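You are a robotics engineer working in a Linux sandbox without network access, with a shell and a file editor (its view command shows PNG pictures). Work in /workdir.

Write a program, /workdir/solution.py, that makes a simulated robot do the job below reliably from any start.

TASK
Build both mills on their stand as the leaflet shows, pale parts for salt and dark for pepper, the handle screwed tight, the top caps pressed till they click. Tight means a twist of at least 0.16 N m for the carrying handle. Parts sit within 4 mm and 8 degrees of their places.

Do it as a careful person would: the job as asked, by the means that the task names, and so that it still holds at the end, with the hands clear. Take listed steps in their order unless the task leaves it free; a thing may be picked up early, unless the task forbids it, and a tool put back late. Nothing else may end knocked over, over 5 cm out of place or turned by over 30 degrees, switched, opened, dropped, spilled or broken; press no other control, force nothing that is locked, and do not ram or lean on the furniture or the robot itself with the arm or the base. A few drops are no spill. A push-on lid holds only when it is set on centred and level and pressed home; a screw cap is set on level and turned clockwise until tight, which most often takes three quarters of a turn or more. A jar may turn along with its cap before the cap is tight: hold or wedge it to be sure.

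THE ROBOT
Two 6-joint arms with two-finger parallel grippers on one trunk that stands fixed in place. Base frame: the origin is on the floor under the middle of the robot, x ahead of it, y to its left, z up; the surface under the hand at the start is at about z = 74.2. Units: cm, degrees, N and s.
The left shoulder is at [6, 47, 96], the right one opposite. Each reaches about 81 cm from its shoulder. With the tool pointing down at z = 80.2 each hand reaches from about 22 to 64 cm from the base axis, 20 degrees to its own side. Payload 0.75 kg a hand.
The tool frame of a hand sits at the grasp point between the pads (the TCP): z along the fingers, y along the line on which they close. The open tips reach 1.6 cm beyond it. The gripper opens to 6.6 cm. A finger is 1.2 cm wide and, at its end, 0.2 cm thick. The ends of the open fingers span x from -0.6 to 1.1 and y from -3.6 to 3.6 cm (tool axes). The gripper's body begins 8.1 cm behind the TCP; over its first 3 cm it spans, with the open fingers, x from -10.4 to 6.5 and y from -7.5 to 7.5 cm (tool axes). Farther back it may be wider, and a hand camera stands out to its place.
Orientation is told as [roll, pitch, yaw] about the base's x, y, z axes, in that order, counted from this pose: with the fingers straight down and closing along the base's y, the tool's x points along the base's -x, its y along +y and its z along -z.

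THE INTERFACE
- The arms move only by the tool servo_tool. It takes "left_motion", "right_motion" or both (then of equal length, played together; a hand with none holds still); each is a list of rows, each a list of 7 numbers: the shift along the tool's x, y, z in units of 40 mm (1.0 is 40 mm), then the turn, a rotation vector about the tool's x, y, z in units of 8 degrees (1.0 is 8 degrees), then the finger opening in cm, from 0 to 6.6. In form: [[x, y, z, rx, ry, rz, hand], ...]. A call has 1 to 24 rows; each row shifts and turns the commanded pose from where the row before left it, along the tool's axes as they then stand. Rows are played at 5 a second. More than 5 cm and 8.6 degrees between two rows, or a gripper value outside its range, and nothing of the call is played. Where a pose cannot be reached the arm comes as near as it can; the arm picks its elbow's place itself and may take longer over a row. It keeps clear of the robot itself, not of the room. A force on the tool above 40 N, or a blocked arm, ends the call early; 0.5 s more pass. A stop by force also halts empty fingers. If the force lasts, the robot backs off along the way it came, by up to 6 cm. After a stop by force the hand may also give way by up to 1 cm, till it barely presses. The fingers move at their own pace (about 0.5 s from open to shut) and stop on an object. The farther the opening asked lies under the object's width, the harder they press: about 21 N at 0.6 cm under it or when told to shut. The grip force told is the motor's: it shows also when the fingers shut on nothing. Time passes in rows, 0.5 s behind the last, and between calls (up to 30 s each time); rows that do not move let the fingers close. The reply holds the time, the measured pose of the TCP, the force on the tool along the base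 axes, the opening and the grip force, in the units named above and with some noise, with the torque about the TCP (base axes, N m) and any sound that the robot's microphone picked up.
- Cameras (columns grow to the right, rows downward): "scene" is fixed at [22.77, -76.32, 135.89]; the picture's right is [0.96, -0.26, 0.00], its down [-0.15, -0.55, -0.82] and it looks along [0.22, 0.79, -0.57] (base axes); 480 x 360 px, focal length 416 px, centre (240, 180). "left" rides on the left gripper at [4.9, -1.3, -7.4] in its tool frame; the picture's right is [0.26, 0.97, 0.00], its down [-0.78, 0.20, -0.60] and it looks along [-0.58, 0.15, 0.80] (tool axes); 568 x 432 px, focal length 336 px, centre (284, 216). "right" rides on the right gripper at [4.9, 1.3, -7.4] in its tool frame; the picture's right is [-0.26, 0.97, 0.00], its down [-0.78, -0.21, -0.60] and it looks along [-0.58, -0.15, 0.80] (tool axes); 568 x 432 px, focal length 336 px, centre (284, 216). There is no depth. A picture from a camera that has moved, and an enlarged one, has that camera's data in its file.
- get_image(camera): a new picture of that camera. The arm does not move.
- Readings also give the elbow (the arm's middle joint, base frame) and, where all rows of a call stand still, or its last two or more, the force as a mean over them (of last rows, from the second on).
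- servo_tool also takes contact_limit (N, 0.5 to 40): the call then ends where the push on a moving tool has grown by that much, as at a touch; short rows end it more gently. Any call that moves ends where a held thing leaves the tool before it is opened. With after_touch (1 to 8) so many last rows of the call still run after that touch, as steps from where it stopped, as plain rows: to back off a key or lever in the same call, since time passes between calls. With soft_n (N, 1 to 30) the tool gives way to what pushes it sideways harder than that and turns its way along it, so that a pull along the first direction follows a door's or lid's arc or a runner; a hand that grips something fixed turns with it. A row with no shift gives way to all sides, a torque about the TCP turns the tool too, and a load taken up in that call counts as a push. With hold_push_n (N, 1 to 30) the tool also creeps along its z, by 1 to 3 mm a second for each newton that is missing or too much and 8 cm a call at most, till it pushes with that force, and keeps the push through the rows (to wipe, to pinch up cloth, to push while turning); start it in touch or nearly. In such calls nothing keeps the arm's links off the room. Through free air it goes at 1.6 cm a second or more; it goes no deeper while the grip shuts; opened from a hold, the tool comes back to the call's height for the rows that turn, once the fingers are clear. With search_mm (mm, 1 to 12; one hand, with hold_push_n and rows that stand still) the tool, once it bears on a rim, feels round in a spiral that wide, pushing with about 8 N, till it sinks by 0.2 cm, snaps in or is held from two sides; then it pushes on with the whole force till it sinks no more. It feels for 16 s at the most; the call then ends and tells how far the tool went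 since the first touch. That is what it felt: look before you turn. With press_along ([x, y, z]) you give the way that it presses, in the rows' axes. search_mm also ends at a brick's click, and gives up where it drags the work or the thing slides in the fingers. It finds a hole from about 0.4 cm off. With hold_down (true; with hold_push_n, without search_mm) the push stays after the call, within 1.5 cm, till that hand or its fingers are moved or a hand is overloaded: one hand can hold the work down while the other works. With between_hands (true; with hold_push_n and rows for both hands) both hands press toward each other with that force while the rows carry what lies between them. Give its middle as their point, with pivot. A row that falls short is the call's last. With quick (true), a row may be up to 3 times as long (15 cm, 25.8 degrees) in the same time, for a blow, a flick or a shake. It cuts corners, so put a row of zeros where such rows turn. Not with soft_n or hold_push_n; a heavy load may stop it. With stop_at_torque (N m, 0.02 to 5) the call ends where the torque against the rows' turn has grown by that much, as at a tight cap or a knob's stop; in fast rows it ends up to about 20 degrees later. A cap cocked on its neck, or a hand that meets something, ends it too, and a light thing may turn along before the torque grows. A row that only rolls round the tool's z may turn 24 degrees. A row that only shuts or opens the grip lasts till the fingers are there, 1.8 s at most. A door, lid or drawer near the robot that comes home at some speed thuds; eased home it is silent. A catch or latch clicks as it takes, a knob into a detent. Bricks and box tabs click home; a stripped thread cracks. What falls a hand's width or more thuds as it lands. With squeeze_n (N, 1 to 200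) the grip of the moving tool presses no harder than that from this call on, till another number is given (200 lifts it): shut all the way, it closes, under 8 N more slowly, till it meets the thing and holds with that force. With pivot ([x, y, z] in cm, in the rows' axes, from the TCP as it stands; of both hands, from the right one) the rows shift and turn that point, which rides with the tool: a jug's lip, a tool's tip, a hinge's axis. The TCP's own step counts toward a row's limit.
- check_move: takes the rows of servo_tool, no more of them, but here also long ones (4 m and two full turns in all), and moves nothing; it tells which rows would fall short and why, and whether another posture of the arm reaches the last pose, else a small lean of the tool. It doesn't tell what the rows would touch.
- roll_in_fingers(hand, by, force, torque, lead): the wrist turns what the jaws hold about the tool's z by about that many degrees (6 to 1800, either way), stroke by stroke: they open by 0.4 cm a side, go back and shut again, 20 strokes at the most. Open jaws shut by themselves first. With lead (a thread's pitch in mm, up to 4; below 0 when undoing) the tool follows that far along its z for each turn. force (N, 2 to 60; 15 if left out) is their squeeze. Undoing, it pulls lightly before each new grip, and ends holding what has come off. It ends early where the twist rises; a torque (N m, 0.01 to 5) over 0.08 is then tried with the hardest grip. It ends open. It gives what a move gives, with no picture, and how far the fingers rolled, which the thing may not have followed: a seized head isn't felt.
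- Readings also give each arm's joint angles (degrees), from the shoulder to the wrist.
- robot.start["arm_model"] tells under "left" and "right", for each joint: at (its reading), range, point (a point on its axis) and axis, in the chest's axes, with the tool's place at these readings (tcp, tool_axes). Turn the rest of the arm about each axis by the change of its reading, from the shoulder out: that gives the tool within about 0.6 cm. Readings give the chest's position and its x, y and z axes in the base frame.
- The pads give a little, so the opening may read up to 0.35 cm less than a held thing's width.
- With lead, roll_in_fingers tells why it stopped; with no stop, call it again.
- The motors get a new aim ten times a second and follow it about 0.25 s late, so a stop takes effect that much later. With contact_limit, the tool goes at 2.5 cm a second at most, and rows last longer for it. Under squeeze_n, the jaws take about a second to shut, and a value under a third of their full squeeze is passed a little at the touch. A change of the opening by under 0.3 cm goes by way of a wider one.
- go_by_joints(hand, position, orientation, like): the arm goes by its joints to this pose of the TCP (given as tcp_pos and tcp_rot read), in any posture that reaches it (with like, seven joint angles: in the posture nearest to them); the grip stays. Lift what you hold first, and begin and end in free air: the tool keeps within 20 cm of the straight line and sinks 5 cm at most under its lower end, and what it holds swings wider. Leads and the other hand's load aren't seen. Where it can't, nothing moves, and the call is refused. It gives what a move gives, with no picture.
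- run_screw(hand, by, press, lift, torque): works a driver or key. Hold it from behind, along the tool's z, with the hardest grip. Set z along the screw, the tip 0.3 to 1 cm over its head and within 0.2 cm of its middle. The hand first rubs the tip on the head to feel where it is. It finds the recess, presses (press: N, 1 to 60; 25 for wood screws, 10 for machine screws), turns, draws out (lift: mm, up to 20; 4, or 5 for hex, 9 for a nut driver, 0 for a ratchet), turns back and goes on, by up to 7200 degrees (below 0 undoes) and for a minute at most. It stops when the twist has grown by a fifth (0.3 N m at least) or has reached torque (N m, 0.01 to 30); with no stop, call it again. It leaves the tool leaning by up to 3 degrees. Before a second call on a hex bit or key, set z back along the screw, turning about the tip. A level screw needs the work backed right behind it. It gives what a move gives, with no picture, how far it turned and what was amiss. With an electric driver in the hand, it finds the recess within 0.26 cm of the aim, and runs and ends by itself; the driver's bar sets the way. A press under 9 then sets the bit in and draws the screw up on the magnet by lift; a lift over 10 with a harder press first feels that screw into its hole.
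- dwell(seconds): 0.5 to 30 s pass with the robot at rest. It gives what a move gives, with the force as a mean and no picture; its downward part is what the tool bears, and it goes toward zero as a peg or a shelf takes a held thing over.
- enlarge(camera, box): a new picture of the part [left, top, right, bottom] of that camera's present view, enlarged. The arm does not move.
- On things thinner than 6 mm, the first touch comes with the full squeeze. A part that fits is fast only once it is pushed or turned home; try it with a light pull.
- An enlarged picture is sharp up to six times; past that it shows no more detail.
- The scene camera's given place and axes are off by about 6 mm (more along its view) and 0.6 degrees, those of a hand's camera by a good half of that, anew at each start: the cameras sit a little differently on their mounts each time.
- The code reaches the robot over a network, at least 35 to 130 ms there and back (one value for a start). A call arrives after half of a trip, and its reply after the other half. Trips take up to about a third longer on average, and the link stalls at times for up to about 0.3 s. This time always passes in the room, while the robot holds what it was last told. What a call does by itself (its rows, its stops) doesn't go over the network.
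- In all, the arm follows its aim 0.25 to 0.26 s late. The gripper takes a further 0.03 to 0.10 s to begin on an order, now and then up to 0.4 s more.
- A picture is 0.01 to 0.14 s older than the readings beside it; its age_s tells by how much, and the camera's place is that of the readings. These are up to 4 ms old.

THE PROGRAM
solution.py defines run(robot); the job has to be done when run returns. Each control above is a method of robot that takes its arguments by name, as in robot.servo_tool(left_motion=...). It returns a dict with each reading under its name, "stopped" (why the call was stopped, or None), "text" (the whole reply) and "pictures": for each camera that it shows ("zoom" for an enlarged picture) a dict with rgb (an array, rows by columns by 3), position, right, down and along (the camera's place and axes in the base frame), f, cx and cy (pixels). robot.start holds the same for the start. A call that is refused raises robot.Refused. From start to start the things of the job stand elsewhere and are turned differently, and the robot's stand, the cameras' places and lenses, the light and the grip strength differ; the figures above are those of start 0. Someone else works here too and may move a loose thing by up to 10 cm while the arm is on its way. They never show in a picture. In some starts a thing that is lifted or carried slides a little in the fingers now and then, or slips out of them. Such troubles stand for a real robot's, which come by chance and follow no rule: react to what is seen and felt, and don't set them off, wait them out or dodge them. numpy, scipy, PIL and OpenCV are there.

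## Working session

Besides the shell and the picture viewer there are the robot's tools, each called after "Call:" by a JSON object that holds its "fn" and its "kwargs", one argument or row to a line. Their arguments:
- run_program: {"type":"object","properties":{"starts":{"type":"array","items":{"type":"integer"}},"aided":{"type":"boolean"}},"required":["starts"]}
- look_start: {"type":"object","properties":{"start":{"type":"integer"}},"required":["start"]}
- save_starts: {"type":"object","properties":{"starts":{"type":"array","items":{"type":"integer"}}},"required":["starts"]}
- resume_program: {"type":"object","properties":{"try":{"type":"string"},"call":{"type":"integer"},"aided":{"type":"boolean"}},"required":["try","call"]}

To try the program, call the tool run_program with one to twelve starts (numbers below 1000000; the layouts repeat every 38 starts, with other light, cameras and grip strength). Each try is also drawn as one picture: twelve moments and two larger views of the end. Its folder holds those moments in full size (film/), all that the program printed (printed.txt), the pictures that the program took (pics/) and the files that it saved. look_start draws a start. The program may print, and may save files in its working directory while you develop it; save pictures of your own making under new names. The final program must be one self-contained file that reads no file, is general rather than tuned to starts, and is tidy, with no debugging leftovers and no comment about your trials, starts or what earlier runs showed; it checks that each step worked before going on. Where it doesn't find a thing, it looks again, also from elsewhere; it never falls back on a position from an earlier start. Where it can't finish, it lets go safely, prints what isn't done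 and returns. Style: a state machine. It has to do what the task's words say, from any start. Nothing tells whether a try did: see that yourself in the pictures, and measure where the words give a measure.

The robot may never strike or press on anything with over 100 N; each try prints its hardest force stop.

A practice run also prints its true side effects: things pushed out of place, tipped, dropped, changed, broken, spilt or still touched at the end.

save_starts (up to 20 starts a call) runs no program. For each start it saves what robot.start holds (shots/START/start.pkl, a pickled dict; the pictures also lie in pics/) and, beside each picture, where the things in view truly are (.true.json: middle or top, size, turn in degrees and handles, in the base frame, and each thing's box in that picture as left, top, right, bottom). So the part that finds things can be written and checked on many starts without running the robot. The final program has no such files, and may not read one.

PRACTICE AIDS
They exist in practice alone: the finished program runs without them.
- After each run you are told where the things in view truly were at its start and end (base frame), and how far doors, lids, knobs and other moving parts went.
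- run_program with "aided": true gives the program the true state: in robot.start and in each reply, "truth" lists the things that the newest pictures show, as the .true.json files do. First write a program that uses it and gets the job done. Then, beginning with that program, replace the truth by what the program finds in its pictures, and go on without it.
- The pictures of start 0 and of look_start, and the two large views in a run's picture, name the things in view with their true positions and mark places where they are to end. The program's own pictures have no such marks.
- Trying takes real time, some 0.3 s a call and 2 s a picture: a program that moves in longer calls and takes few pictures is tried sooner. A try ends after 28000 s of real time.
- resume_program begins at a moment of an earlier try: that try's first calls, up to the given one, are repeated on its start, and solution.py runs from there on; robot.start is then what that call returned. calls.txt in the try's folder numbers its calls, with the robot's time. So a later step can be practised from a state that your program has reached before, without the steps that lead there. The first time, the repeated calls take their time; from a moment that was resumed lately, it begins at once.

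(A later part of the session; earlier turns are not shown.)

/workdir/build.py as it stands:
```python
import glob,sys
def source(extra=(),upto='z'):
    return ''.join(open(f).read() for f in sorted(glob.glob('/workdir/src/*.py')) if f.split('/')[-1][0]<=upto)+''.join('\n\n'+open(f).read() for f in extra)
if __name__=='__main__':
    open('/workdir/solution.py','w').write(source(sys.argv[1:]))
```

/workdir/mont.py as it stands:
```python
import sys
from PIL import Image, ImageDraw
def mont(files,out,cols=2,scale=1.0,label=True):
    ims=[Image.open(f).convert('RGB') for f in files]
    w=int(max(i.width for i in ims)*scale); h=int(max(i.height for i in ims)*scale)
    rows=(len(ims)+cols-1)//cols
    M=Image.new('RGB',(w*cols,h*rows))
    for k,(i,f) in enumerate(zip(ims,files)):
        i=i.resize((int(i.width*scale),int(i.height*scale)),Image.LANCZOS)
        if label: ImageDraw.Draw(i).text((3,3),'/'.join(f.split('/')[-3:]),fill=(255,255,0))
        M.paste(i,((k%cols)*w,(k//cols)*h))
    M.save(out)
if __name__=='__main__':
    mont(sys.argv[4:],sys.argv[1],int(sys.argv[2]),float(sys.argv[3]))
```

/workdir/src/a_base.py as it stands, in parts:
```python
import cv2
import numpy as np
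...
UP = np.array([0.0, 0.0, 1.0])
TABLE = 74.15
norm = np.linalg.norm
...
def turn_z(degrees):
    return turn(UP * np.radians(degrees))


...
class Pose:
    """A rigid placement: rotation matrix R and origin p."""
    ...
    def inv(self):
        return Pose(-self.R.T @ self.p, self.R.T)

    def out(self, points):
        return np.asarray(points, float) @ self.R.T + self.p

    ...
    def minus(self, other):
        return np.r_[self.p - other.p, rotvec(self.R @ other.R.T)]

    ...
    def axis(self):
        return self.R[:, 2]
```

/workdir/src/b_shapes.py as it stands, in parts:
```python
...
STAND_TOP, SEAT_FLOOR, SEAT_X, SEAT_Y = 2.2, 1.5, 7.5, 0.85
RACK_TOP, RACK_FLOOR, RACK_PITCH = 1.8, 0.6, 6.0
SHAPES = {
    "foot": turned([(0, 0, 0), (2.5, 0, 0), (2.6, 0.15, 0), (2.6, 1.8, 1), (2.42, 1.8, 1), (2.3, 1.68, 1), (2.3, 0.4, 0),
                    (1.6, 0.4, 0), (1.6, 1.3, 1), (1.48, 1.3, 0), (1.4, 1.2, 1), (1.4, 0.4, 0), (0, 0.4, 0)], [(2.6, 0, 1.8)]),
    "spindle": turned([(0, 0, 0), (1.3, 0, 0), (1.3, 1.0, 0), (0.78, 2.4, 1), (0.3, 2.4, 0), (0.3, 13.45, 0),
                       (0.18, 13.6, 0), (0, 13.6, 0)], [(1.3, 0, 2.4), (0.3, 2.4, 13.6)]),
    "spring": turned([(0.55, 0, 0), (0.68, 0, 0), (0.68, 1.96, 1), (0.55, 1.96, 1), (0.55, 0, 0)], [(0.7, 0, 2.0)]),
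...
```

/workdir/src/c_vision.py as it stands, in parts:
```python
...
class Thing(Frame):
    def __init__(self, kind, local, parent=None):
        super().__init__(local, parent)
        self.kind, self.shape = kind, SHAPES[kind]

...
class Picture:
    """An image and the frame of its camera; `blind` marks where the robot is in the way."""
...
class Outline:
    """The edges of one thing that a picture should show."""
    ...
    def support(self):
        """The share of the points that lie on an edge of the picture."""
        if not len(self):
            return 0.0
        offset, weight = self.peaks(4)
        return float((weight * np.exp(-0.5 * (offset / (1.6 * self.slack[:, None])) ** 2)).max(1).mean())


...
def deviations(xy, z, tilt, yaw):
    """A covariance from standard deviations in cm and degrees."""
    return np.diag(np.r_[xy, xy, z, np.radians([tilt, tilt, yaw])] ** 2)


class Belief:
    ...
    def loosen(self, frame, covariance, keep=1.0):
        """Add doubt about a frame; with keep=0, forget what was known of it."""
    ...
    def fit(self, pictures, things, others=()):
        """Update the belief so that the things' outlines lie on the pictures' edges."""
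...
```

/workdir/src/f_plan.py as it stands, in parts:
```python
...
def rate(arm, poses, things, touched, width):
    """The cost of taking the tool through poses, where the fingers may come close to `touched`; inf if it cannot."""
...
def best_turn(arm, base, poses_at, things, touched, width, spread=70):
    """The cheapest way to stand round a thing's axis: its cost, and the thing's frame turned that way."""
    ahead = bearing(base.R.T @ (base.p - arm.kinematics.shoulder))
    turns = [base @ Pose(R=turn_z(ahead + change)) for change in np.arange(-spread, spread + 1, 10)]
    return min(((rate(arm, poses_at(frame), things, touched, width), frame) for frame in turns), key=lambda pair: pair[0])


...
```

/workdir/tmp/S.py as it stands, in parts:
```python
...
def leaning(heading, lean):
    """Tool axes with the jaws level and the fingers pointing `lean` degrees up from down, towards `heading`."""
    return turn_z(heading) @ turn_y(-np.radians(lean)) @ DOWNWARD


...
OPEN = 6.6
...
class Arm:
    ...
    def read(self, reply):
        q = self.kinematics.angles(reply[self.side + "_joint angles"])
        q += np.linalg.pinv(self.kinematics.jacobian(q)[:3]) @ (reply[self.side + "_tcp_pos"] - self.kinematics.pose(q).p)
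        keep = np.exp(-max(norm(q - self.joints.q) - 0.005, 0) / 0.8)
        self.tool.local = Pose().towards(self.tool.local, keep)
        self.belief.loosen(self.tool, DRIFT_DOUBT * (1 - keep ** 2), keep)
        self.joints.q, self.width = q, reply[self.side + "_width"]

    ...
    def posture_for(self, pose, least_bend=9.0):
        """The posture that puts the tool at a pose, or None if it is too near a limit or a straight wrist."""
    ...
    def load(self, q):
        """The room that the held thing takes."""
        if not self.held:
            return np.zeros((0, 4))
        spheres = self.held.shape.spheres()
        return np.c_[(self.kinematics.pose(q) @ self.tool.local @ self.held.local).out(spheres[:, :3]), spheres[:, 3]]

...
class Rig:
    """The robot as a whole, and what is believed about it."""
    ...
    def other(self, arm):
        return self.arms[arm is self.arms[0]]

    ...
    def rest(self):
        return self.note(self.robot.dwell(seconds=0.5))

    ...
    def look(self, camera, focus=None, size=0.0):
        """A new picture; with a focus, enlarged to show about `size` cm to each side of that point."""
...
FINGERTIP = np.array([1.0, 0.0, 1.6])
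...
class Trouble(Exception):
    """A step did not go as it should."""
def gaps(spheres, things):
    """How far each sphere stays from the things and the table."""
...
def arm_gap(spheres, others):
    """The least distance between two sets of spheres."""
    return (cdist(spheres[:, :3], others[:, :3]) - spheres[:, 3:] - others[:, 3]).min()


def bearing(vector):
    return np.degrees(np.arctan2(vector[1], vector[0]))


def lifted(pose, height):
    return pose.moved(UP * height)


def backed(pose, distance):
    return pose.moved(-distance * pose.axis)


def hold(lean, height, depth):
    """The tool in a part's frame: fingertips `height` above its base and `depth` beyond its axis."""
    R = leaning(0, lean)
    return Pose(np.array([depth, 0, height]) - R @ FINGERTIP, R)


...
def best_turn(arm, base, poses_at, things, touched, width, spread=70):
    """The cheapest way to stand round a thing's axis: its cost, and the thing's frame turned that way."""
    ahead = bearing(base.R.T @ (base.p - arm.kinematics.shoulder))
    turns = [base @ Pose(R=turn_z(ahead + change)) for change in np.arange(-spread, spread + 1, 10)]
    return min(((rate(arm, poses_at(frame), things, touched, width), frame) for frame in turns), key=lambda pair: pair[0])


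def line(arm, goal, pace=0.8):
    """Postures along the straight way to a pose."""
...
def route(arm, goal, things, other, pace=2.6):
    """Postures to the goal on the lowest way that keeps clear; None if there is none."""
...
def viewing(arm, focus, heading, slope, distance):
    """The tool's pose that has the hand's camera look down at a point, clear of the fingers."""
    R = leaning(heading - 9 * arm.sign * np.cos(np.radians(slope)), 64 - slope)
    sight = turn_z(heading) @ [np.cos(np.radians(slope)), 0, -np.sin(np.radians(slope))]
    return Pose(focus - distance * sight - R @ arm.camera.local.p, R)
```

```bash
cd /workdir && cat > src/h_job.py <<'EOF'


# --------------------------------------------------------------------------------------
# The job
# --------------------------------------------------------------------------------------

Handling = namedtuple("Handling", "seat heights depth gates")
Gate = namedtuple("Gate", "kind height play")
Step = namedtuple("Step", "kind mill")

# seat: the part's base above the stand's underside; heights, depth: where the fingertips take it;
# gates: the narrow places that its base passes on the way down.
ROD_TIP = SHAPES["spindle"].height
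HANDLING = {
    "handle": Handling(STAND_TOP, (13.9,), 0.3, [Gate("stand", 4.0, 0.06)]),
    "foot": Handling(SEAT_FLOOR, (0.75,), 0.1, [Gate("stand", STAND_TOP, 0.06)]),
    "spindle": Handling(1.9, (10.0, 7.0), 0.4, [Gate("foot", 1.3, 0.06)]),
    "spring": Handling(4.3, (0.4,), 0.1, [Gate("spindle", ROD_TIP, 0.1)]),
    "ring": Handling(1.9, (1.5,), 0.1, [Gate("spindle", ROD_TIP, 0.5), Gate("foot", 1.8, 0.06)]),
    "barrel": Handling(3.3, (4.2,), 0.3, [Gate("spindle", ROD_TIP, 0.5), Gate("ring", 2.8, 0.06)]),
    "collar": Handling(9.7, (0.65,), 0.1, [Gate("spindle", ROD_TIP, 0.06), Gate("barrel", 7.0, 0.06)]),
    "head": Handling(11.3, (0.6,), 0.2, [Gate("spindle", ROD_TIP, 0.06)]),
    "cap": Handling(14.5, (0.4,), 0.1, [Gate("spindle", ROD_TIP, 0.06)]),
}
MILLS = {"salt": -SEAT_X, "pepper": SEAT_X, None: 0.0}
STEPS = [Step("handle", None)] + [Step(kind, mill) for kind in list(HANDLING)[1:] for mill in ("salt", "pepper")]


def standing(kind, xy=0.1):
    """The doubt about a thing that stands on something."""
    return deviations(xy, 0.03, 2.0 if kind == "head" else 0.2, 4 * xy if kind in ("stand", "rack") else 0.01)


class Job:
    def __init__(self, robot):
        self.rig = Rig(robot)
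        self.belief, self.arms = self.rig.belief, self.rig.arms
        self.things, self.built, self.todo = [], {}, list(STEPS)

    # ---- helpers ----

    @property
    def step(self):
        return self.todo[0]

    @property
    def loose(self):
        return [thing for thing in self.things if thing.kind in HANDLING and thing not in self.built.values()]

    @property
    def obstacles(self):
        return [thing for thing in self.things if all(thing is not arm.held for arm in self.arms)]

    def below(self, kind):
        return self.stand if kind == "stand" else self.built[Step(kind, self.step.mill)]

    def mill(self):
        return [self.stand] + [thing for step, thing in self.built.items() if step.mill == self.step.mill]

    def axis_point(self, thing, height):
        offset = [MILLS[self.step.mill], SEAT_Y] if thing is self.stand else [0, 0]
        return thing.pose.out([*offset, height])

    def seat(self):
        return self.axis_point(self.stand, HANDLING[self.step.kind].seat)

    def opening_for(self, part):
        height = HANDLING[part.kind].heights[0] + 0.3
        return min(2 * max(r for r, low, high in part.shape.bulk[:, :3] if low <= height <= high) + 2.2, OPEN)

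    def go(self, arm, pose):
        goal = arm.posture_for(pose)
        way = goal is not None and route(arm, goal, self.obstacles, self.rig.other(arm).spheres())
        if not way or not self.rig.play(arm, way):
            raise Trouble(f"the {arm.side} arm has no free way")

    def go_home(self, arm):
        home = Pose([24, 33 * arm.sign, TABLE + 30], leaning(-38 * arm.sign, 15))
        if norm(arm.tool.pose.p - home.p) > 3:
            self.go(arm, home)

    def observe(self, pictures):
        self.belief.fit(pictures, self.things)

    def attach(self, thing, parent, doubt):
        thing.local, thing.parent = parent.pose.inv() @ thing.pose if parent else thing.pose, parent
        self.belief.loosen(thing, doubt, keep=0)

    def watch(self, arm, focus, ignored):
        """Bring an idle hand's camera to where it sees a point across the other hand's view."""
        worker = self.rig.other(arm)
        busy = np.vstack([worker.spheres(), worker.spheres()[:-14] - [0, 0, worker.tool.pose.p[2] - self.seat()[2] - 1, 0]])
        own_view = bearing(focus - worker.camera.pose.p)
        choices = []
        for change, slope, distance in product(range(-60, 61, 15), (15, 28, 42), (22, 29)):
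            heading = bearing(focus - arm.kinematics.shoulder) + change
            pose = viewing(arm, focus, heading, slope, distance)
            q = arm.posture_for(pose)
            if q is None:
                continue
            spheres = arm.spheres(q)
            if gaps(spheres, self.obstacles).min() < 2 or arm_gap(spheres, busy) < 4:
                continue
            sight = np.c_[np.linspace(focus, pose.out(arm.camera.local.p), 16)[2:], np.zeros(14)]
            free = min(gaps(sight, [thing for thing in self.obstacles if thing not in ignored]).min(), arm_gap(sight[1:], worker.spheres()) + 1)
            across = abs(np.sin(np.radians(abs(heading - own_view) - 10)))
            choices.append((3 * across + 0.6 * min(free, 2.5) - 0.03 * distance - abs(slope - 25) / 40 - abs(change) / 120, pose))
        for _, pose in sorted(choices, key=lambda choice: -choice[0])[:4]:
            try:
                return self.go(arm, pose)
            except Trouble:
                continue

    # ---- states ----

    def choose(self):
        if not self.todo:
            return self.finish
        kind, mill = self.step
        parts = [thing for thing in self.loose if thing.kind == kind and thing.mill in (None, mill)]
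        self.part = part = max(parts, key=lambda thing: thing.pose.p[1] * (-1 if mill == "pepper" else 1))
        handling, width, seat = HANDLING[kind], self.opening_for(part), self.seat()
        others = [thing for thing in self.things if thing is not part]
        rise = self.axis_point(self.below(handling.gates[0].kind), handling.gates[0].height)[2] + 1.5 - seat[2]
        best = np.inf
        for arm, height, lean in product(self.arms, handling.heights, range(15, 80, 5)):
            grip = hold(lean, height, handling.depth)
            cost = abs(lean - 35) / 100
            picking, frame = best_turn(arm, Pose(part.pose.p), lambda f: [f @ grip, backed(f @ grip, 3), backed(f @ grip, 6.5),
                                                                       lifted(f @ grip, 3)], self.things, [part], width)
            if cost + picking < best:
                placing, _ = best_turn(arm, Pose(seat), lambda f: self.placing(f @ grip, rise), others, self.mill(), width)
                if cost + picking + placing < best:
                    best, self.arm, self.grip, self.facing = cost + picking + placing, arm, grip, frame.R
        if best == np.inf:
            raise Trouble(f"no hand can take the {kind}")
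        self.rise = rise
        return self.approach

    def placing(self, pose, rise):
        return [pose, lifted(pose, rise / 2), lifted(pose, rise), backed(pose, 4)]

    def grasp_pose(self):
        return Pose(self.part.pose.p, self.facing) @ self.grip

    def approach(self):
        arm, part = self.arm, self.part
        self.go_home(self.rig.other(arm))
        arm.opening = self.opening_for(part)
        self.go(arm, backed(self.grasp_pose(), 6.5))
        self.belief.loosen(part, standing(part.kind, 0.15))
        self.observe([self.rig.look(arm.camera)])
        self.rig.play(arm, line(arm, backed(self.grasp_pose(), 2.5)))
        self.observe([self.rig.look(arm.camera)])
        return self.grasp

    def grasp(self):
        arm, part, goal = self.arm, self.part, self.grasp_pose()
        self.rig.rest()
        self.rig.play(arm, line(arm, goal))
        self.rig.settle(arm, goal, FINGERTIP, across=0.12, height=0.08)
        self.rig.grip(arm, 0)
        part.local = Pose(part.pose.p, self.facing)
        self.attach(part, arm.tool, np.diag(np.r_[0.15, 0.06, 0.15, np.radians([1.0, 2.0, 1.0])] ** 2))
        part.local.p[1] = 0
        arm.held = part
        self.rig.play(arm, line(arm, lifted(arm.tool.pose, 3)))
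        return self.carry

    def upright(self, base):
        """The tool's pose that holds the part upright with its base at a point."""
        return Pose(base, self.facing) @ self.part.local.inv()

    def carry(self):
        arm, part = self.arm, self.part
        grip = part.local.inv()
        _, frame = best_turn(arm, Pose(self.seat()), lambda f: self.placing(f @ grip, self.rise), self.obstacles, self.mill(), self.opening_for(part))
        self.facing, self.gates = frame.R, list(HANDLING[part.kind].gates)
        self.go(arm, self.upright(self.seat() + UP * (self.rise + 0.5)))
        return self.align

    def gate_point(self):
        return self.axis_point(self.below(self.gates[0].kind), self.gates[0].height)

    def align(self):
        arm, part, gate = self.arm, self.part, self.gates[0]
        watcher = self.rig.other(arm)
        if gate.play < 0.3:
            self.lower_to(self.gate_point() + UP * 0.9)
            self.watch(watcher, self.gate_point() + UP * 0.8, self.mill())
            for thing in self.mill():
                self.belief.loosen(thing, deviations(0.04, 0.01, 0.3 if thing.kind == "spindle" else 0.05, 0.1))
            for _ in range(3):
                before = self.gate_point() - part.pose.p
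                self.observe([self.rig.look(arm.camera), self.rig.look(watcher.camera, self.gate_point() + UP * 0.8, 4.5)])
                change = norm(self.gate_point() - part.pose.p - before)
                self.rig.rest()
                self.rig.settle(arm, self.upright(self.gate_point() + UP * 0.45), part.local.p, across=gate.play)
                if change < 0.1:
                    break
        self.gates.pop(0)
        return self.align if self.gates else self.lower

    def lower_to(self, base):
        """Take the held part down to a point, in stages."""
        arm, part = self.arm, self.part
        start = part.pose.p
        count = int(norm(base - start) / 2.5) + 1
        for k in range(count):
            self.rig.play(arm, line(arm, self.upright(start + (base - start) * (k + 1) / count), 0.5))

    def lower(self):
        arm, part = self.arm, self.part
        gate = HANDLING[part.kind].gates[-1]
        guide = self.below(gate.kind)
        seat = self.axis_point(guide, self.seat()[2] - guide.pose.p[2])
        self.lower_to(part.pose.p - UP * 0.8)
        self.lower_to(seat + UP * 0.08)
        return self.release

    def release(self):
        arm, part = self.arm, self.part
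        self.rig.grip(arm, self.opening_for(part))
        arm.held = None
        self.attach(part, self.stand, deviations(0.1, 0.15, 1.0, 0.01))
        self.built[self.step] = part
        self.rig.play(arm, line(arm, backed(arm.tool.pose, 4)))
        return self.inspect

    def inspect(self):
        self.observe([self.rig.look(self.arm.camera), self.rig.look(self.rig.other(self.arm).camera, self.part.middle, 8)])
        self.todo.pop(0)
        return self.choose

    def finish(self):
        for arm in self.arms:
            self.go_home(arm)

    def run(self, state=None):
        state = state or self.survey
        while state:
            state = state()
EOF
sed -i 's/^import cv2$/from collections import namedtuple\nfrom itertools import product\n\nimport cv2/' src/a_base.py
sed -i 's/        self.kind, self.shape = kind, SHAPES\[kind\]/        self.kind, self.shape, self.mill = kind, SHAPES[kind], None/' src/c_vision.py
cat > exp/debug.py <<'EOF'
import pickle, builtins, os, time, traceback, sys
np.set_printoptions(precision=2,suppress=True,linewidth=200)
_out=open('out.txt','w')
def log(*a): builtins.print(*a,file=_out,flush=True)
class Spy:
    def __init__(s,robot): s.__dict__.update(robot=robot,start=robot.start,Refused=robot.Refused,n=0,last=None,truth=robot.start.get('truth'),moves=[])
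    def __getattr__(s,name):
        def call(**k):
            r=getattr(s.robot,name)(**k); s.n+=1; s.last=r
            if r.get('truth'): s.truth=r['truth']
            extra=[l for l in r['text'].split('\n') if l and not l.startswith(('left','right','t:','chest'))] if name not in('get_image','enlarge') else []
            if r.get('stopped') or extra: log('   !!',s.n,name,r.get('stopped'),[e[:200] for e in extra if not e.startswith('truth')])
            return r
        return call
def overlay(pic,things):
    im=pic.rgb.copy(); im[pic.blind>0,2]=np.minimum(im[pic.blind>0,2].astype(int)+35,255)
    for t in things:
        for u in Outline(pic,t,things,7.0).uv: cv2.circle(im,tuple(int(v) for v in np.round(u*8)),7,(255,0,0),-1,cv2.LINE_AA,3)
    return im if pic.camera.parent is None else im[::-1,::-1]
def truth_of(job,thing):
    c=[t for t in job.rig.robot.truth or [] if t['name'].split()[-1]==thing.kind]
    if not c: return ''
    t=min(c,key=lambda t:norm(t['centre']-thing.middle)); return 'true %s tilt %s err %s'%(t['centre'],t['tilt'],thing.middle-t['centre'])
os.makedirs('ov',exist_ok=True); os.makedirs('ck',exist_ok=True)
_observe=Job.observe
def observe(self,pictures,*a,**k):
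    part=getattr(self,'part',None); n=self.rig.robot.n; b=part.pose if part else None
    if DUMP: checkpoint(self,'obs',pictures)
    r=_observe(self,pictures,*a,**k)
    for i,p in enumerate(pictures):
        cv2.imwrite('ov/%04d_%d.jpg'%(n,i),overlay(p,self.things)[:,:,::-1])
    if part:
        show=[part]+([t for t in self.mill() if t is not part][-3:] if self.todo and part.parent else [])
        log('   see',n,*['%s:%s'%(t.kind,'/'.join('%.2f(%d)'%(o.support(),len(o)) for o in (Outline(p,t,self.things) for p in pictures))) for t in show],'moved',part.pose.p-b.p,'tilt %.1f'%np.degrees(np.arccos(min(1,part.pose.axis[2]))),truth_of(self,part))
    return r
Job.observe=observe
_settle=Rig.settle
def settle(self,arm,goal,point=np.zeros(3),**k):
    n=self.robot.n; e0=arm.tool.pose.out(point)-goal.out(point); r=_settle(self,arm,goal,point,**k)
    log('   settle',n,'+%d'%(self.robot.n-n),e0,'->',arm.tool.pose.out(point)-goal.out(point),np.degrees(arm.tool.pose.minus(goal)[3:]),r); return r
Rig.settle=settle
_play=Rig.play
def play(self,arm,postures,**k):
    q0,a0=arm.joints.q,arm.aim; r=_play(self,arm,postures,**k)
    self.robot.moves.append((arm.side,self.robot.n,q0,a0,np.array(postures)-arm.joints.local.angles,arm.joints.q,arm.aim,self.reply['t']))
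    if VERBOSE: log('      play',self.robot.n,arm.side[0],len(postures),'err',arm.joints.pose.p-arm.kinematics.pose(postures[-1]).p,np.degrees(arm.posture-postures[-1]),'F',self.reply[arm.side+'_ft_force'],'M',self.reply[arm.side+'_ft_torque'],'w',arm.width)
    return r
Rig.play=play
VERBOSE=True; DUMP=False
class Pick(pickle.Pickler):
    def persistent_id(s,o): return 'robot' if isinstance(o,Spy) else None
    def reducer_override(s,o):
        if isinstance(o,type) and globals().get(o.__name__) is o and o.__module__!='builtins' and not o.__module__.startswith(('scipy','collections','itertools')): return eval,('__import__("builtins").NS["%s"]'%o.__name__,)
        return NotImplemented
builtins.NS=globals()
def checkpoint(job,name,extra=None):
    with open('ck/%04d_%s.pkl'%(job.rig.robot.n,name),'wb') as f: Pick(f).dump((job,name,job.rig.robot.n,extra))
def restore(path,spy):
    u=pickle.Unpickler(open(path,'rb')); u.persistent_load=lambda _:spy
    job,name,n,extra=u.load(); spy.n=n; return job,getattr(job,name)
def drive(job,state,stop=lambda job,state:False):
    t0=time.time()
    try:
        while state and not stop(job,state):
            log(job.rig.robot.n,state.__name__,job.todo[0][:] if job.todo else '','t=%.0f real=%.0f cpu=%.0f'%(job.rig.reply['t'],time.time()-t0,time.process_time()))
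            checkpoint(job,state.__name__); name=state.__name__; state=job.advance(state) if hasattr(job,'advance') else state()
            if name=='choose' and hasattr(job,'grip'): log('   plan',job.arm.side,job.part.kind,job.part.pose.p,'lean %.0f heading %.0f'%(np.degrees(np.arccos(-job.grip.axis[2])),bearing(job.facing[:,0])))
    except Exception: log(traceback.format_exc()); builtins.print(traceback.format_exc()[-300:])
    pickle.dump(job.rig.robot.moves,open('moves.pkl','wb'))
EOF
cat > exp/aided.py <<'EOF'
def survey(self):
    seen={}
    def learn():
        for t in self.rig.robot.truth:
            k=t['name'].split()[-1]
            if k in SHAPES and (t['name'],tuple(t['centre'])) not in seen and not any(o.kind==k and norm(o.middle-t['centre'])<1.5 for o in self.things):
                z=t['centre'][2]-SHAPES[k].height/2
                th=Thing(k,Pose([*t['centre'][:2],TABLE if z<TABLE+.3 else TABLE+RACK_FLOOR],turn_z(t['yaw']))); seen[t['name'],tuple(t['centre'])]=th
                th.mill={'salt':'salt','pepper':'pepper'}.get(t['name'].split()[0]); self.things.append(th); self.belief.loosen(th,standing(k))
                if k=='stand': self.stand=th
                if t['name']=='pepper spindle':
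                    th=Thing('rack',Pose([*t['centre'][:2],TABLE],turn_z(t['yaw']))); self.things.append(th); self.belief.loosen(th,standing('rack',.2))
    learn()
    for arm in self.arms:
        self.go_home(self.rig.other(arm)); shots=[]; g=arm.sign
        for p,h,l in (([33,18,101],-30,0),([40,14,100],-45,-15),([36,12,101],5,-10),([42,18,99],-75,30),([42,16,98],-15,35)):
            self.go(arm,Pose(np.array(p)*[1,g,1],leaning(h*g,l))); shots.append(self.rig.look(arm.camera)); learn(); self.observe(shots[-1:])
        pic=Picture(dict(rgb=np.max([s.rgb for s in shots],0),f=shots[0].f,cx=shots[0].centre[0]+.5,cy=shots[0].centre[1]+.5),arm.camera)
        fingers=Thing('open fingers',Pose(),arm.tool); b=arm.camera.local.p; self.belief.fit([pic],[fingers])
        log('fingers',Outline(pic,fingers).support(),b,arm.camera.local.p,np.degrees(arm.joints.local.angles)); cv2.imwrite('ov/fingers_%s.jpg'%arm.side,overlay(pic,[fingers])[:,:,::-1])
    for x,y in CAPS:
        if not any(t.kind=='cap' and norm(t.pose.p[:2]-[x,y])<2 for t in self.things):
            th=Thing('cap',Pose([x,y,TABLE])); self.things.append(th); self.belief.loosen(th,standing('cap',.3))
    log([(t.kind,t.pose.p) for t in self.things])
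    return self.choose
Job.survey=survey
CAPS=[]
EOF
cat > exp/r1.py <<'EOF'
def run(robot):
    job=Job(Spy(robot)); job.todo=STEPS[1:-2]
    drive(job,job.survey)
EOF
python3 build.py exp/debug.py exp/aided.py exp/r1.py
```

```text
(no output)
```

Call:
{"fn": "run_program", "kwargs": {
  "starts": [0],
  "aided": true
}}

```text
start 0: the program ran to its end; ended at 51 s after 31 calls; force stops 0; side effects: none; picture: runs/011_start0/film.png
truly, at the start (base frame, cm): mill stand middle [49.2, -5.5, 76.1], turned -90.0 degrees; mill foot middle [30.3, 2.5, 75.0], turned -44.0 degrees; salt spindle middle [61.5, 0.5, 81.5], turned -90.0 degrees; mill spring middle [39.4, -7.0, 75.1], turned -65.0 degrees; grinding ring middle [30.5, 16.7, 75.6], turned -164.0 degrees; mill barrel middle [60.9, 12.2, 77.6], turned -173.0 degrees; guide collar middle [39.2, 16.7, 75.0], turned -98.0 degrees; salt head middle [51.9, 17.7, 75.7], turned -77.0 degrees; mill foot middle [32.0, -6.5, 75.0], turned -90.0 degrees; pepper spindle middle [61.5, -5.5, 81.5], turned -90.0 degrees; mill spring middle [32.8, -27.1, 75.1], turned 34.0 degrees; grinding ring middle [37.7, -18.3, 75.6], turned 87.0 degrees; mill barrel middle [59.1, -19.6, 77.6], turned -67.0 degrees; guide collar middle [40.0, 1.4, 75.0], turned -4.0 degrees; pepper head middle [49.9, -22.4, 75.7], turned 89.0 degrees; carrying handle middle [62.5, -26.2, 82.4], turned -108.0 degrees
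truly, at the end (base frame, cm): mill stand middle [49.2, -5.5, 76.1], turned -90.0 degrees; mill foot middle [30.4, 2.8, 75.0], turned -40.0 degrees; salt spindle middle [61.5, 0.5, 81.5], turned -90.0 degrees; mill spring middle [39.4, -7.0, 75.1], turned -65.0 degrees; grinding ring middle [30.5, 16.7, 75.6], turned -164.0 degrees; mill barrel middle [60.9, 12.2, 77.6], turned -173.0 degrees; guide collar middle [39.2, 16.7, 75.0], turned -98.0 degrees; salt head middle [51.9, 17.7, 75.7], turned -77.0 degrees; mill foot middle [32.0, -6.5, 75.0], turned -90.0 degrees; pepper spindle middle [61.5, -5.5, 81.5], turned -90.0 degrees; mill spring middle [32.8, -27.1, 75.1], turned 34.0 degrees; grinding ring middle [37.7, -18.3, 75.6], turned 87.0 degrees; mill barrel middle [59.1, -19.6, 77.6], turned -67.0 degrees; guide collar middle [40.0, 1.4, 75.0], turned -4.0 degrees; pepper head middle [49.9, -22.4, 75.7], turned 89.0 degrees; carrying handle middle [62.5, -26.2, 82.4], turned -108.0 degrees
 1178, in carry
    self.go(arm, self.upright(self.seat() + UP * (self.rise + 0.5)))
    ~~~~~~~^^^^^^^^^^^^^^^^^^^^^^^^^^^^^^^^^^^^^^^^^^^^^^^^^^^^^^^^^
  File "solution.py", line 1074, in go
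    raise Trouble(f"the {arm.side} arm has no free way")
<run_path>.Trouble: the right arm has no free way
```

```bash
cd /workdir; cat runs/011_start0/out.txt | cut -c1-260; ls runs/011_start0/ov; python3 mont.py tmp/m.png 3 0.8 runs/011_start0/ov/fingers_*.jpg $(ls runs/011_start0/ov/0*.jpg | tail -2) runs/011_start0/film/*11*
```

```text
0 survey ('foot', 'salt') t=0 real=0 cpu=0
      play 1 r 9 err [ 0.02 -0.06  0.16] [-0.02 -0.36 -0.01 -0.15 -0.08 -0.01] F [5.6, 4.9, 4.6] M [-0.08, 0.02, -0.03] w 6.58
      play 2 l 7 err [-0.08 -0.05 -0.13] [-0.08  0.01  0.24 -0.11 -0.24 -0.17] F [8.4, -10.6, 2.5] M [0.22, 0.21, 0.01] w 6.58
      play 4 l 5 err [ 0.03 -0.1   0.33] [-0.05  0.2  -1.   -0.02  0.63 -0.05] F [-13.0, 13.3, -5.2] M [-0.22, -0.14, -0.04] w 6.58
      play 6 l 10 err [ 0.03  0.12 -0.47] [ 0.    0.35  0.35  0.3  -0.09  0.38] F [12.5, -13.8, 3.6] M [0.29, 0.15, -0.01] w 6.58
      play 8 l 17 err [-0.14  0.07  0.14] [ 0.11 -0.32  0.2  -0.31  0.24 -0.32] F [10.8, -6.9, 1.8] M [0.24, 0.25, -0.11] w 6.58
      play 10 l 12 err [-0.03  0.02  0.08] [ 0.07 -0.26  0.25 -0.15 -0.35  0.16] F [8.9, -9.3, 0.0] M [0.2, 0.24, 0.19] w 6.58
fingers 0.9791361972405043 [ 4.65 -1.28 -7.52] [ 4.68 -1.43 -7.24] [ 1.36  0.04 -0.57 -2.57  1.99  4.7 ]
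      play 12 l 11 err [-0.17  0.03  0.02] [-0.34 -0.92  0.65  0.18 -0.6  -0.47] F [5.1, -6.6, 1.7] M [-0.14, -0.29, -0.01] w 6.58
      play 13 r 8 err [-0.29 -0.2  -0.22] [ 0.12 -0.37  0.91 -0.02 -0.2  -0.33] F [-7.8, -9.4, -6.0] M [0.19, -0.21, 0.05] w 6.58
      play 15 r 6 err [ 0.13  0.03 -0.02] [-0.04  0.26 -0.43 -0.12  0.08  0.38] F [-16.0, -15.1, -7.2] M [0.23, -0.1, -0.01] w 6.58
      play 17 r 10 err [ 0.28  0.13 -0.22] [-0.08  0.94 -1.09 -0.11  0.48 -0.28] F [13.7, 13.7, 5.1] M [-0.22, 0.13, 0.05] w 6.58
      play 19 r 17 err [-0.21 -0.04  0.18] [ 0.03 -0.51  0.41  0.21 -0.04  0.5 ] F [11.3, 7.1, 1.7] M [-0.19, 0.22, 0.08] w 6.58
      play 21 r 12 err [-0.02 -0.02  0.07] [-0.03 -0.25  0.31 -0.11 -0.4  -0.02] F [8.2, 9.8, 1.1] M [-0.15, 0.21, -0.16] w 6.58
fingers 0.988743812433389 [ 4.81  1.27 -7.52] [ 4.69  1.29 -7.33] [-0.78 -0.3   0.13  2.24  0.17 -2.91]
[('stand', array([49.25, -5.5 , 74.26])), ('foot', array([30.2 ,  2.5 , 74.12])), ('spindle', array([61.49,  0.55, 74.67])), ('spring', array([39.37, -7.03, 74.15])), ('ring', array([30.4 , 16.7 , 74.16])), ('barrel', array([60.9 , 12.29, 74.2 ])), ('collar', 
22 choose ('foot', 'salt') t=35 real=61 cpu=4
   plan right foot [30.2   2.5  74.12] lean 35 heading 134
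22 approach ('foot', 'salt') t=35 real=62 cpu=5
      play 23 r 22 err [ 0.14 -0.07  0.23] [-0.03 -0.42  0.15 -0.45 -0.17  0.46] F [-11.7, -12.1, 1.7] M [0.04, -0.26, -0.13] w 6.58
   see 24 foot:0.57(325) moved [-0.04  0.04 -0.02] tilt 0.3 true [30.3, 2.5, 75.0] tilt 0 err [-0.14  0.05 -0.  ]
      play 25 r 6 err [ 0.12  0.12 -0.07] [ 0.1   0.37 -0.79 -0.61  0.25  0.37] F [-9.4, -13.0, 3.6] M [-0.2, 0.16, 0.18] w 6.58
   see 26 foot:0.68(373) moved [ 0.    0.01 -0.  ] tilt 0.4 true [30.3, 2.5, 75.0] tilt 0 err [-0.14  0.06 -0.  ]
26 grasp ('foot', 'salt') t=43 real=74 cpu=5
      play 28 r 4 err [0.05 0.02 0.02] [-0.02  0.12 -0.33 -0.18  0.26  0.08] F [-7.5, -10.8, 4.9] M [-0.17, 0.15, 0.2] w 6.58
   settle 28 +0 [0.06 0.03 0.03] -> [0.06 0.03 0.03] [-0.04 -0.03  0.16] True
      play 30 r 4 err [-0.19 -0.22 -0.69] [-0.01  0.53  0.46  0.21 -0.28 -0.58] F [7.7, 12.5, -7.6] M [0.15, -0.17, -0.22] w 5.13
30 carry ('foot', 'salt') t=49 real=81 cpu=5
   !! 31 servo_tool stopped in row 9 (right hand): the held thing left the tool; the commanded pose is now the measured one ['stopped in row 9 (right hand): the held thing left the tool; the commanded pose is now the measured one']
      play 31 r 25 err [-18.15   0.54   3.83] [  3.51  -7.91   6.25  35.96  33.82 -90.09] F [-0.1, -1.0, -0.7] M [0.02, -0.19, -0.06] w 0.01
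Traceback (most recent call last):
  File "solution.py", line 1309, in drive
    checkpoint(job,state.__name__); name=state.__name__; state=job.advance(state) if hasattr(job,'advance') else state()
                                                                                                                 ~~~~~^^
  File "solution.py", line 1178, in carry
    self.go(arm, self.upright(self.seat() + UP * (self.rise + 0.5)))
    ~~~~~~~^^^^^^^^^^^^^^^^^^^^^^^^^^^^^^^^^^^^^^^^^^^^^^^^^^^^^^^^^
  File "solution.py", line 1074, in go
    raise Trouble(f"the {arm.side} arm has no free way")
<run_path>.Trouble: the right arm has no free way

0003_0.jpg
0005_0.jpg
0007_0.jpg
0009_0.jpg
0011_0.jpg
0014_0.jpg
0016_0.jpg
0018_0.jpg
0020_0.jpg
0022_0.jpg
0024_0.jpg
0026_0.jpg
fingers_left.jpg
fingers_right.jpg
```

View /workdir/tmp/m.png

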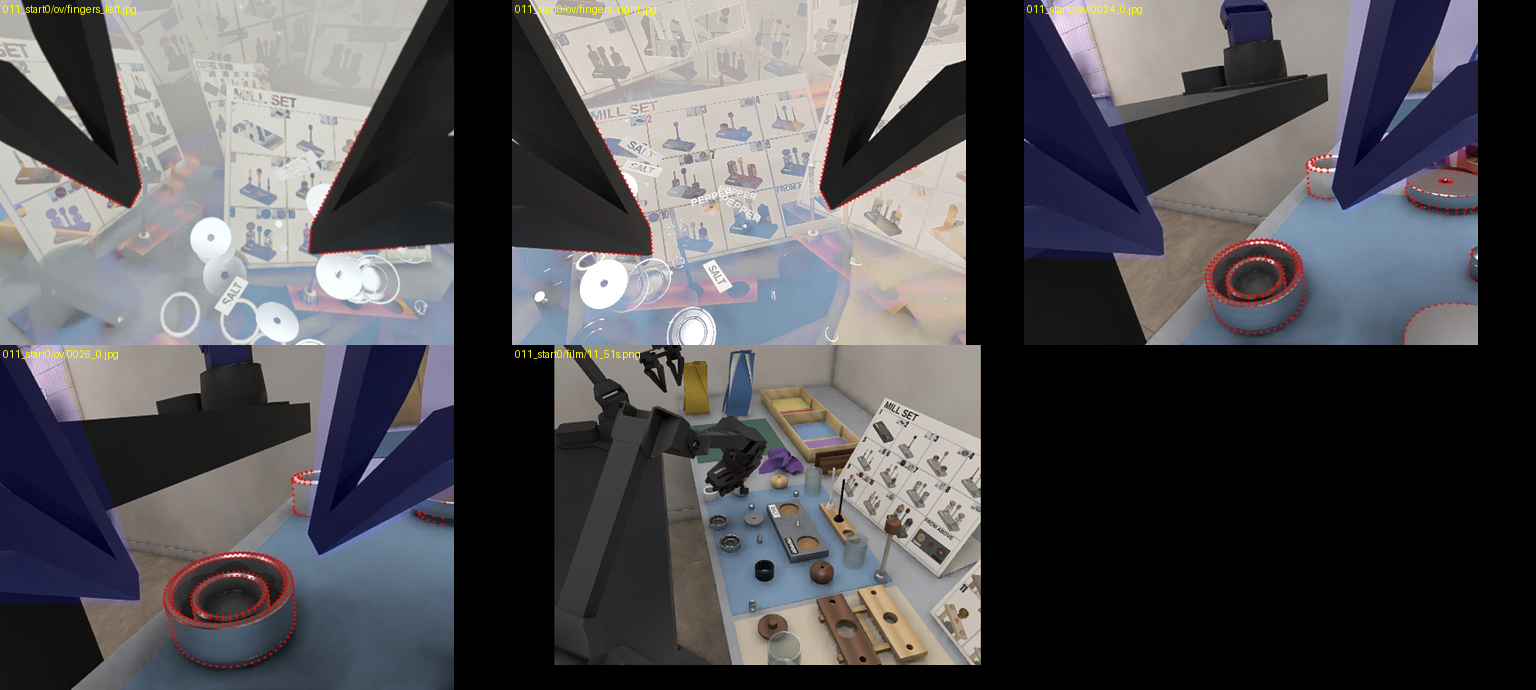

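```bash
cd /workdir && python3 - <<'EOF'
s=open('src/f_plan.py').read()
s=s.replace('''    turns = [base @ Pose(R=turn_z(ahead + change)) for change in np.arange(-spread, spread + 1, 10)]
    return min(((rate(arm, poses_at(frame), things, touched, width), frame) for frame in turns), key=lambda pair: pair[0])''','''    best = (np.inf, base)
    for change in sorted(range(-spread, spread + 1, 10), key=abs):
        frame, cost = base @ Pose(R=turn_z(ahead + change)), (change / 70) ** 2
        if cost < best[0]:
            best = min(best, (cost + rate(arm, poses_at(frame), things, touched, width), frame), key=lambda pair: pair[0])
    return best''')
open('src/f_plan.py','w').write(s)
s=open('src/h_job.py').read()
s=s.replace("cost = abs(lean - 35) / 100","cost = abs(lean - 35) / 100 + 1.5 * (arm.sign * MILLS[mill] > 0)")
open('src/h_job.py','w').write(s)
s=open('exp/debug.py').read()
s=s.replace("'w',arm.width)","'w',arm.width,self.reply[arm.side+'_grasp_force'])")
open('exp/debug.py','w').write(s)
EOF
cat > exp/r1.py <<'EOF'
def grasp(self):
    arm, part, goal = self.arm, self.part, self.grasp_pose(); w=self.rig.other(arm)
    self.watch(w,part.middle,[part])
    self.rig.rest()
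    self.rig.play(arm, line(arm, goal))
    self.rig.settle(arm, goal, FINGERTIP, across=0.12, height=0.08)
    self.observe([self.rig.look(arm.camera),self.rig.look(w.camera,part.middle,4)])
    self.rig.grip(arm, 0); log('grip',arm.width,self.rig.reply[arm.side+'_grasp_force'])
    part.local = Pose(part.pose.p, self.facing)
    self.attach(part, arm.tool, np.diag(np.r_[0.15, 0.06, 0.15, np.radians([1.0, 2.0, 1.0])] ** 2))
    part.local.p[1] = 0
    arm.held = part
    for up in (0,1.5,1.5,0):
        if up: self.rig.play(arm, line(arm, lifted(arm.tool.pose, up)))
        else: self.rig.rest()
        self.belief.loosen(part,deviations(.15,.15,3,3))
        self.observe([self.rig.look(arm.camera),self.rig.look(w.camera,part.middle,4)]); log('inhand',part.local.p,part.local.axis,arm.width)
    self.go_home(w)
    return self.carry
Job.grasp=grasp
def run(robot):
    job=Job(Spy(robot)); job.todo=STEPS[1:3]
    drive(job,job.survey)
EOF
python3 build.py exp/debug.py exp/aided.py exp/r1.py
```

```text
(no output)
```

Call:
{"fn": "run_program", "kwargs": {
  "starts": [0,1],
  "aided": true
}}

```text
start 0: the program ran to its end; ended at 115 s after 100 calls; force stops 0; side effects: none; picture: runs/012_start0/film.png
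truly, at the start (base frame, cm): mill stand middle [49.2, -5.5, 76.1], turned -90.0 degrees; mill foot middle [30.3, 2.5, 75.0], turned -44.0 degrees; salt spindle middle [61.5, 0.5, 81.5], turned -90.0 degrees; mill spring middle [39.4, -7.0, 75.1], turned -65.0 degrees; grinding ring middle [30.5, 16.7, 75.6], turned -164.0 degrees; mill barrel middle [60.9, 12.2, 77.6], turned -173.0 degrees; guide collar middle [39.2, 16.7, 75.0], turned -98.0 degrees; salt head middle [51.9, 17.7, 75.7], turned -77.0 degrees; mill foot middle [32.0, -6.5, 75.0], turned -90.0 degrees; pepper spindle middle [61.5, -5.5, 81.5], turned -90.0 degrees; mill spring middle [32.8, -27.1, 75.1], turned 34.0 degrees; grinding ring middle [37.7, -18.3, 75.6], turned 87.0 degrees; mill barrel middle [59.1, -19.6, 77.6], turned -67.0 degrees; guide collar middle [40.0, 1.4, 75.0], turned -4.0 degrees; pepper head middle [49.9, -22.4, 75.7], turned 89.0 degrees; carrying handle middle [62.5, -26.2, 82.4], turned -108.0 degrees
truly, at the end (base frame, cm): mill stand middle [49.2, -5.5, 76.1], turned -90.0 degrees; mill foot middle [49.9, 1.9, 76.7], turned -29.0 degrees; salt spindle middle [61.5, 0.5, 81.5], turned -90.0 degrees; mill spring middle [39.4, -7.0, 75.1], turned -65.0 degrees; grinding ring middle [30.5, 16.7, 75.6], turned -164.0 degrees; mill barrel middle [60.9, 12.2, 77.6], turned -173.0 degrees; guide collar middle [39.2, 16.7, 75.0], turned -98.0 degrees; salt head middle [51.9, 17.7, 75.7], turned -77.0 degrees; mill foot middle [32.1, -6.5, 75.0], turned -89.0 degrees; pepper spindle middle [61.5, -5.5, 81.5], turned -90.0 degrees; mill spring middle [32.8, -27.1, 75.1], turned 34.0 degrees; grinding ring middle [37.7, -18.3, 75.6], turned 87.0 degrees; mill barrel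 middle [59.1, -19.6, 77.6], turned -67.0 degrees; guide collar middle [40.0, 1.4, 75.0], turned -4.0 degrees; pepper head middle [49.9, -22.4, 75.7], turned 89.0 degrees; carrying handle middle [62.5, -26.2, 82.4], turned -108.0 degrees
py", line 1365, in grasp
    self.go_home(w)
    ~~~~~~~~~~~~^^^
  File "solution.py", line 1083, in go_home
    self.go(arm, home)
    ~~~~~~~^^^^^^^^^^^
  File "solution.py", line 1078, in go
    raise Trouble(f"the {arm.side} arm has no free way")
<run_path>.Trouble: the left arm has no free way

start 1: the program ran to its end; ended at 148 s after 125 calls; force stops 0; side effects: none; picture: runs/012_start1/film.png
truly, at the start (base frame, cm): mill stand middle [45.8, -7.3, 76.1], turned -88.0 degrees; mill foot middle [34.8, -0.1, 75.0], turned -115.0 degrees; salt spindle middle [63.3, -0.4, 81.5], turned -89.0 degrees; mill spring middle [41.2, 7.2, 75.1], turned -124.0 degrees; grinding ring middle [35.1, 19.2, 75.4], turned -19.0 degrees; mill barrel middle [54.9, 19.5, 77.5], turned 93.0 degrees; guide collar middle [42.3, 12.7, 75.0], turned -91.0 degrees; salt head middle [51.1, 11.3, 75.7], turned -90.0 degrees; mill foot middle [36.0, -8.7, 75.0], turned -80.0 degrees; pepper spindle middle [63.4, -6.4, 81.5], turned -89.0 degrees; mill spring middle [30.2, -33.0, 75.1], turned 0.0 degrees; grinding ring middle [33.1, 8.5, 75.6], turned -60.0 degrees; mill barrel middle [64.1, -21.6, 77.6], turned -90.0 degrees; guide collar middle [37.6, -23.7, 75.0], turned -98.0 degrees; pepper head middle [55.7, -22.8, 75.7], turned -81.0 degrees; carrying handle middle [57.3, 7.4, 82.4], turned 164.0 degrees
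truly, at the end (base frame, cm): mill stand middle [45.8, -7.3, 76.1], turned -87.0 degrees; mill foot middle [46.2, 0.1, 76.7], turned -105.0 degrees; salt spindle middle [63.3, -0.4, 81.5], turned -89.0 degrees; mill spring middle [41.2, 7.2, 75.1], turned -124.0 degrees; grinding ring middle [35.1, 19.2, 75.4], turned -19.0 degrees; mill barrel middle [54.9, 19.5, 77.5], turned 93.0 degrees; guide collar middle [42.3, 12.7, 75.0], turned -91.0 degrees; salt head middle [51.1, 11.3, 75.7], turned -90.0 degrees; mill foot middle [46.8, -14.8, 76.7], turned -94.0 degrees; pepper spindle middle [63.4, -6.4, 81.5], turned -89.0 degrees; mill spring middle [30.2, -33.0, 75.1], turned 0.0 degrees; grinding ring middle [33.1, 8.5, 75.6], turned -60.0 degrees; mill barrel middle [64.1, -21.6, 77.6], turned -90.0 degrees; guide collar middle [37.6, -23.7, 75.0], turned -98.0 degrees; pepper head middle [55.7, -22.8, 75.7], turned -81.0 degrees; carrying handle middle [57.3, 7.4, 82.4], turned 164.0 degrees
```

```bash
cd /workdir; sed -n '/^22 choose/,$p' runs/012_start0/out.txt | cut -c1-200 | grep -v '^  File\|^    [ ~s]' ; cd runs/012_start0/ov; ls | tr '\n' ' '; cd /workdir; python3 mont.py tmp/m.png 4 0.75 $(ls runs/012_start0/ov/0*.jpg | sed -n '13,16p;21,28p')
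```

```text
22 choose ('foot', 'salt') t=35 real=62 cpu=3
   plan left foot [30.17  2.52 74.12] lean 20 heading -61
22 approach ('foot', 'salt') t=35 real=62 cpu=4
   see 25 foot:0.60(325) moved [ 0.06 -0.13 -0.03] tilt 0.1 true [30.3, 2.5, 75.0] tilt 0 err [-0.07 -0.11 -0.01]
   see 27 foot:0.63(381) moved [ 0.   -0.   -0.02] tilt 0.2 true [30.3, 2.5, 75.0] tilt 0 err [-0.07 -0.12 -0.04]
27 grasp ('foot', 'salt') t=44 real=78 cpu=4
   settle 30 +5 [-0.11 -0.11  0.07] -> [-0.09  0.01 -0.04] [ 0.22 -0.03  0.16] True
   see 37 foot:0.58(408)/0.61(151) moved [-0.02  0.03  0.02] tilt 0.2 true [30.3, 2.5, 75.0] tilt 0 err [-0.08 -0.09 -0.02]
grip 5.06 21.0
   see 41 foot:0.58(374)/0.61(172) stand:0.58(150)/0.00(0) moved [-0.01  0.02  0.14] tilt 2.1 true [30.3, 2.3, 75.2] tilt 1 err [-0.11  0.07 -0.03]
inhand [ 1.39 -0.    2.16] [-0.35  0.03 -0.94] 5.06
   see 44 foot:0.58(373)/0.63(164) stand:0.63(150)/0.00(0) moved [0.01 0.04 0.01] tilt 1.7 true [30.3, 2.4, 76.4] tilt 1 err [-0.03  0.03  0.04]
inhand [1.4  0.   2.14] [-0.36  0.02 -0.93] 5.06
   see 47 foot:0.57(372)/0.66(155) stand:0.64(151)/0.00(0) moved [ 0.01 -0.02 -0.  ] tilt 2.0 true [30.3, 2.5, 77.8] tilt 1 err [-0.09 -0.01  0.03]
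inhand [1.38 0.   2.16] [-0.35  0.03 -0.94] 5.06
   see 50 foot:0.58(371)/0.63(163) stand:0.63(151)/0.00(0) moved [ 0.01 -0.02 -0.01] tilt 1.8 true [30.3, 2.4, 77.9] tilt 1 err [-0.07  0.01  0.01]
inhand [1.36 0.   2.18] [-0.35  0.02 -0.94] 5.06
51 carry ('foot', 'salt') t=65 real=115 cpu=7
52 align ('foot', 'salt') t=69 real=119 cpu=7
   see 56 foot:0.59(372)/0.67(165) stand:0.49(106)/0.72(269) moved [ 0.05 -0.1  -0.07] tilt 0.2 true [50.0, 1.8, 77.8] tilt 1 err [-0.01  0.14 -0.05]
   settle 57 +2 [-0.02 -0.11 -0.15] -> [ 0.03 -0.01 -0.04] [0.26 0.13 0.19] True
   see 61 foot:0.60(373)/0.67(175) stand:0.53(104)/0.71(271) moved [ 0.02 -0.01 -0.  ] tilt 0.2 true [50.0, 1.9, 77.9] tilt 1 err [ 0.08  0.12 -0.08]
   settle 62 +8 [ 0.08 -0.07  0.02] -> [ 0.09 -0.16  0.28] [-0.09  0.01 -0.13] False
70 lower ('foot', 'salt') t=85 real=141 cpu=8
72 release ('foot', 'salt') t=87 real=143 cpu=8
74 inspect ('foot', 'salt') t=90 real=146 cpu=8
   see 76 foot:0.63(352)/0.60(291) stand:0.69(168)/0.63(264) moved [-0.05 -0.03 -0.17] tilt 1.1 true [49.9, 1.9, 76.7] tilt 0 err [ 0.07  0.12 -0.01]
76 choose ('foot', 'pepper') t=90 real=149 cpu=9
   plan right foot [31.96 -6.49 74.1 ] lean 20 heading 57
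76 approach ('foot', 'pepper') t=90 real=149 cpu=9
   see 79 foot:0.71(323) moved [ 0.02 -0.04 -0.03] tilt 0.4 true [32.0, -6.5, 75.0] tilt 0 err [-0.01 -0.02 -0.03]
   see 81 foot:0.68(381) moved [ 0.02  0.01 -0.01] tilt 0.4 true [32.0, -6.5, 75.0] tilt 0 err [ 0.   -0.01 -0.04]
81 grasp ('foot', 'pepper') t=99 real=159 cpu=10
   settle 84 +0 [-0.07  0.02  0.01] -> [-0.07  0.02  0.01] [-0.    0.03 -0.16] True
   see 86 foot:0.64(409)/0.58(162) moved [-0.04 -0.03  0.02] tilt 0.4 true [32.0, -6.5, 75.0] tilt 0 err [-0.04 -0.04 -0.02]
grip 5.04 20.8
   see 90 foot:0.62(371)/0.54(171) stand:0.74(86)/0.00(0) moved [0.05 0.06 0.06] tilt 0.6 true [32.1, -6.4, 75.1] tilt 0 err [-0.11 -0.04 -0.05]
inhand [ 1.39 -0.01  2.12] [-0.36  0.   -0.93] 5.04
   see 93 foot:0.62(373)/0.61(160) stand:0.78(86)/0.00(0) moved [-0.   -0.02  0.02] tilt 1.9 true [32.2, -6.4, 76.4] tilt 0 err [-0.11 -0.09 -0.07]
inhand [ 1.41 -0.    2.1 ] [-0.35 -0.03 -0.94] 5.04
   see 96 foot:0.23(231)/0.13(236) stand:0.89(5)/0.74(157) moved [0.16 0.06 0.2 ] tilt 1.1 true [32.1, -6.5, 75.0] tilt 0 err [ 0.12 -0.03  3.16]
inhand [ 1.19 -0.12  1.96] [-0.33 -0.01 -0.94] 0.55
   see 99 foot:0.21(241)/0.16(252) stand:0.59(5)/0.76(181) moved [ 0.18 -0.08 -0.04] tilt 1.8 true [32.1, -6.5, 75.0] tilt 0 err [ 0.27 -0.04  3.18]
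inhand [ 1.17 -0.32  2.02] [-0.32  0.01 -0.95] 0.0
   !! 100 servo_tool stopped in row 1 (right hand): the held thing left the tool; the commanded pose is now the measured one ['stopped in row 1 (right hand): the held thing left the tool; the commande
Traceback (most recent call last):
<run_path>.Trouble: the left arm has no free way

0003_0.jpg 0005_0.jpg 0007_0.jpg 0009_0.jpg 0011_0.jpg 0014_0.jpg 0016_0.jpg 0018_0.jpg 0020_0.jpg 0022_0.jpg 0025_0.jpg 0027_0.jpg 0037_0.jpg 0037_1.jpg 0041_0.jpg 0041_1.jpg 0044_0.jpg 0044_1.jpg 0047_0.jpg 0047_1.jpg 0050_0.jpg 0050_1.jpg 0056_0.jpg 0056_1.jpg 0061_0.jpg 0061_1.jpg 0076_0.jpg 0076_1.jpg 0079_0.jpg 0081_0.jpg 0086_0.jpg 0086_1.jpg 0090_0.jpg 0090_1.jpg 0093_0.jpg 0093_1.jpg 0096_0.jpg 0096_1.jpg 0099_0.jpg 0099_1.jpg fingers_left.jpg fingers_right.jpg 
```

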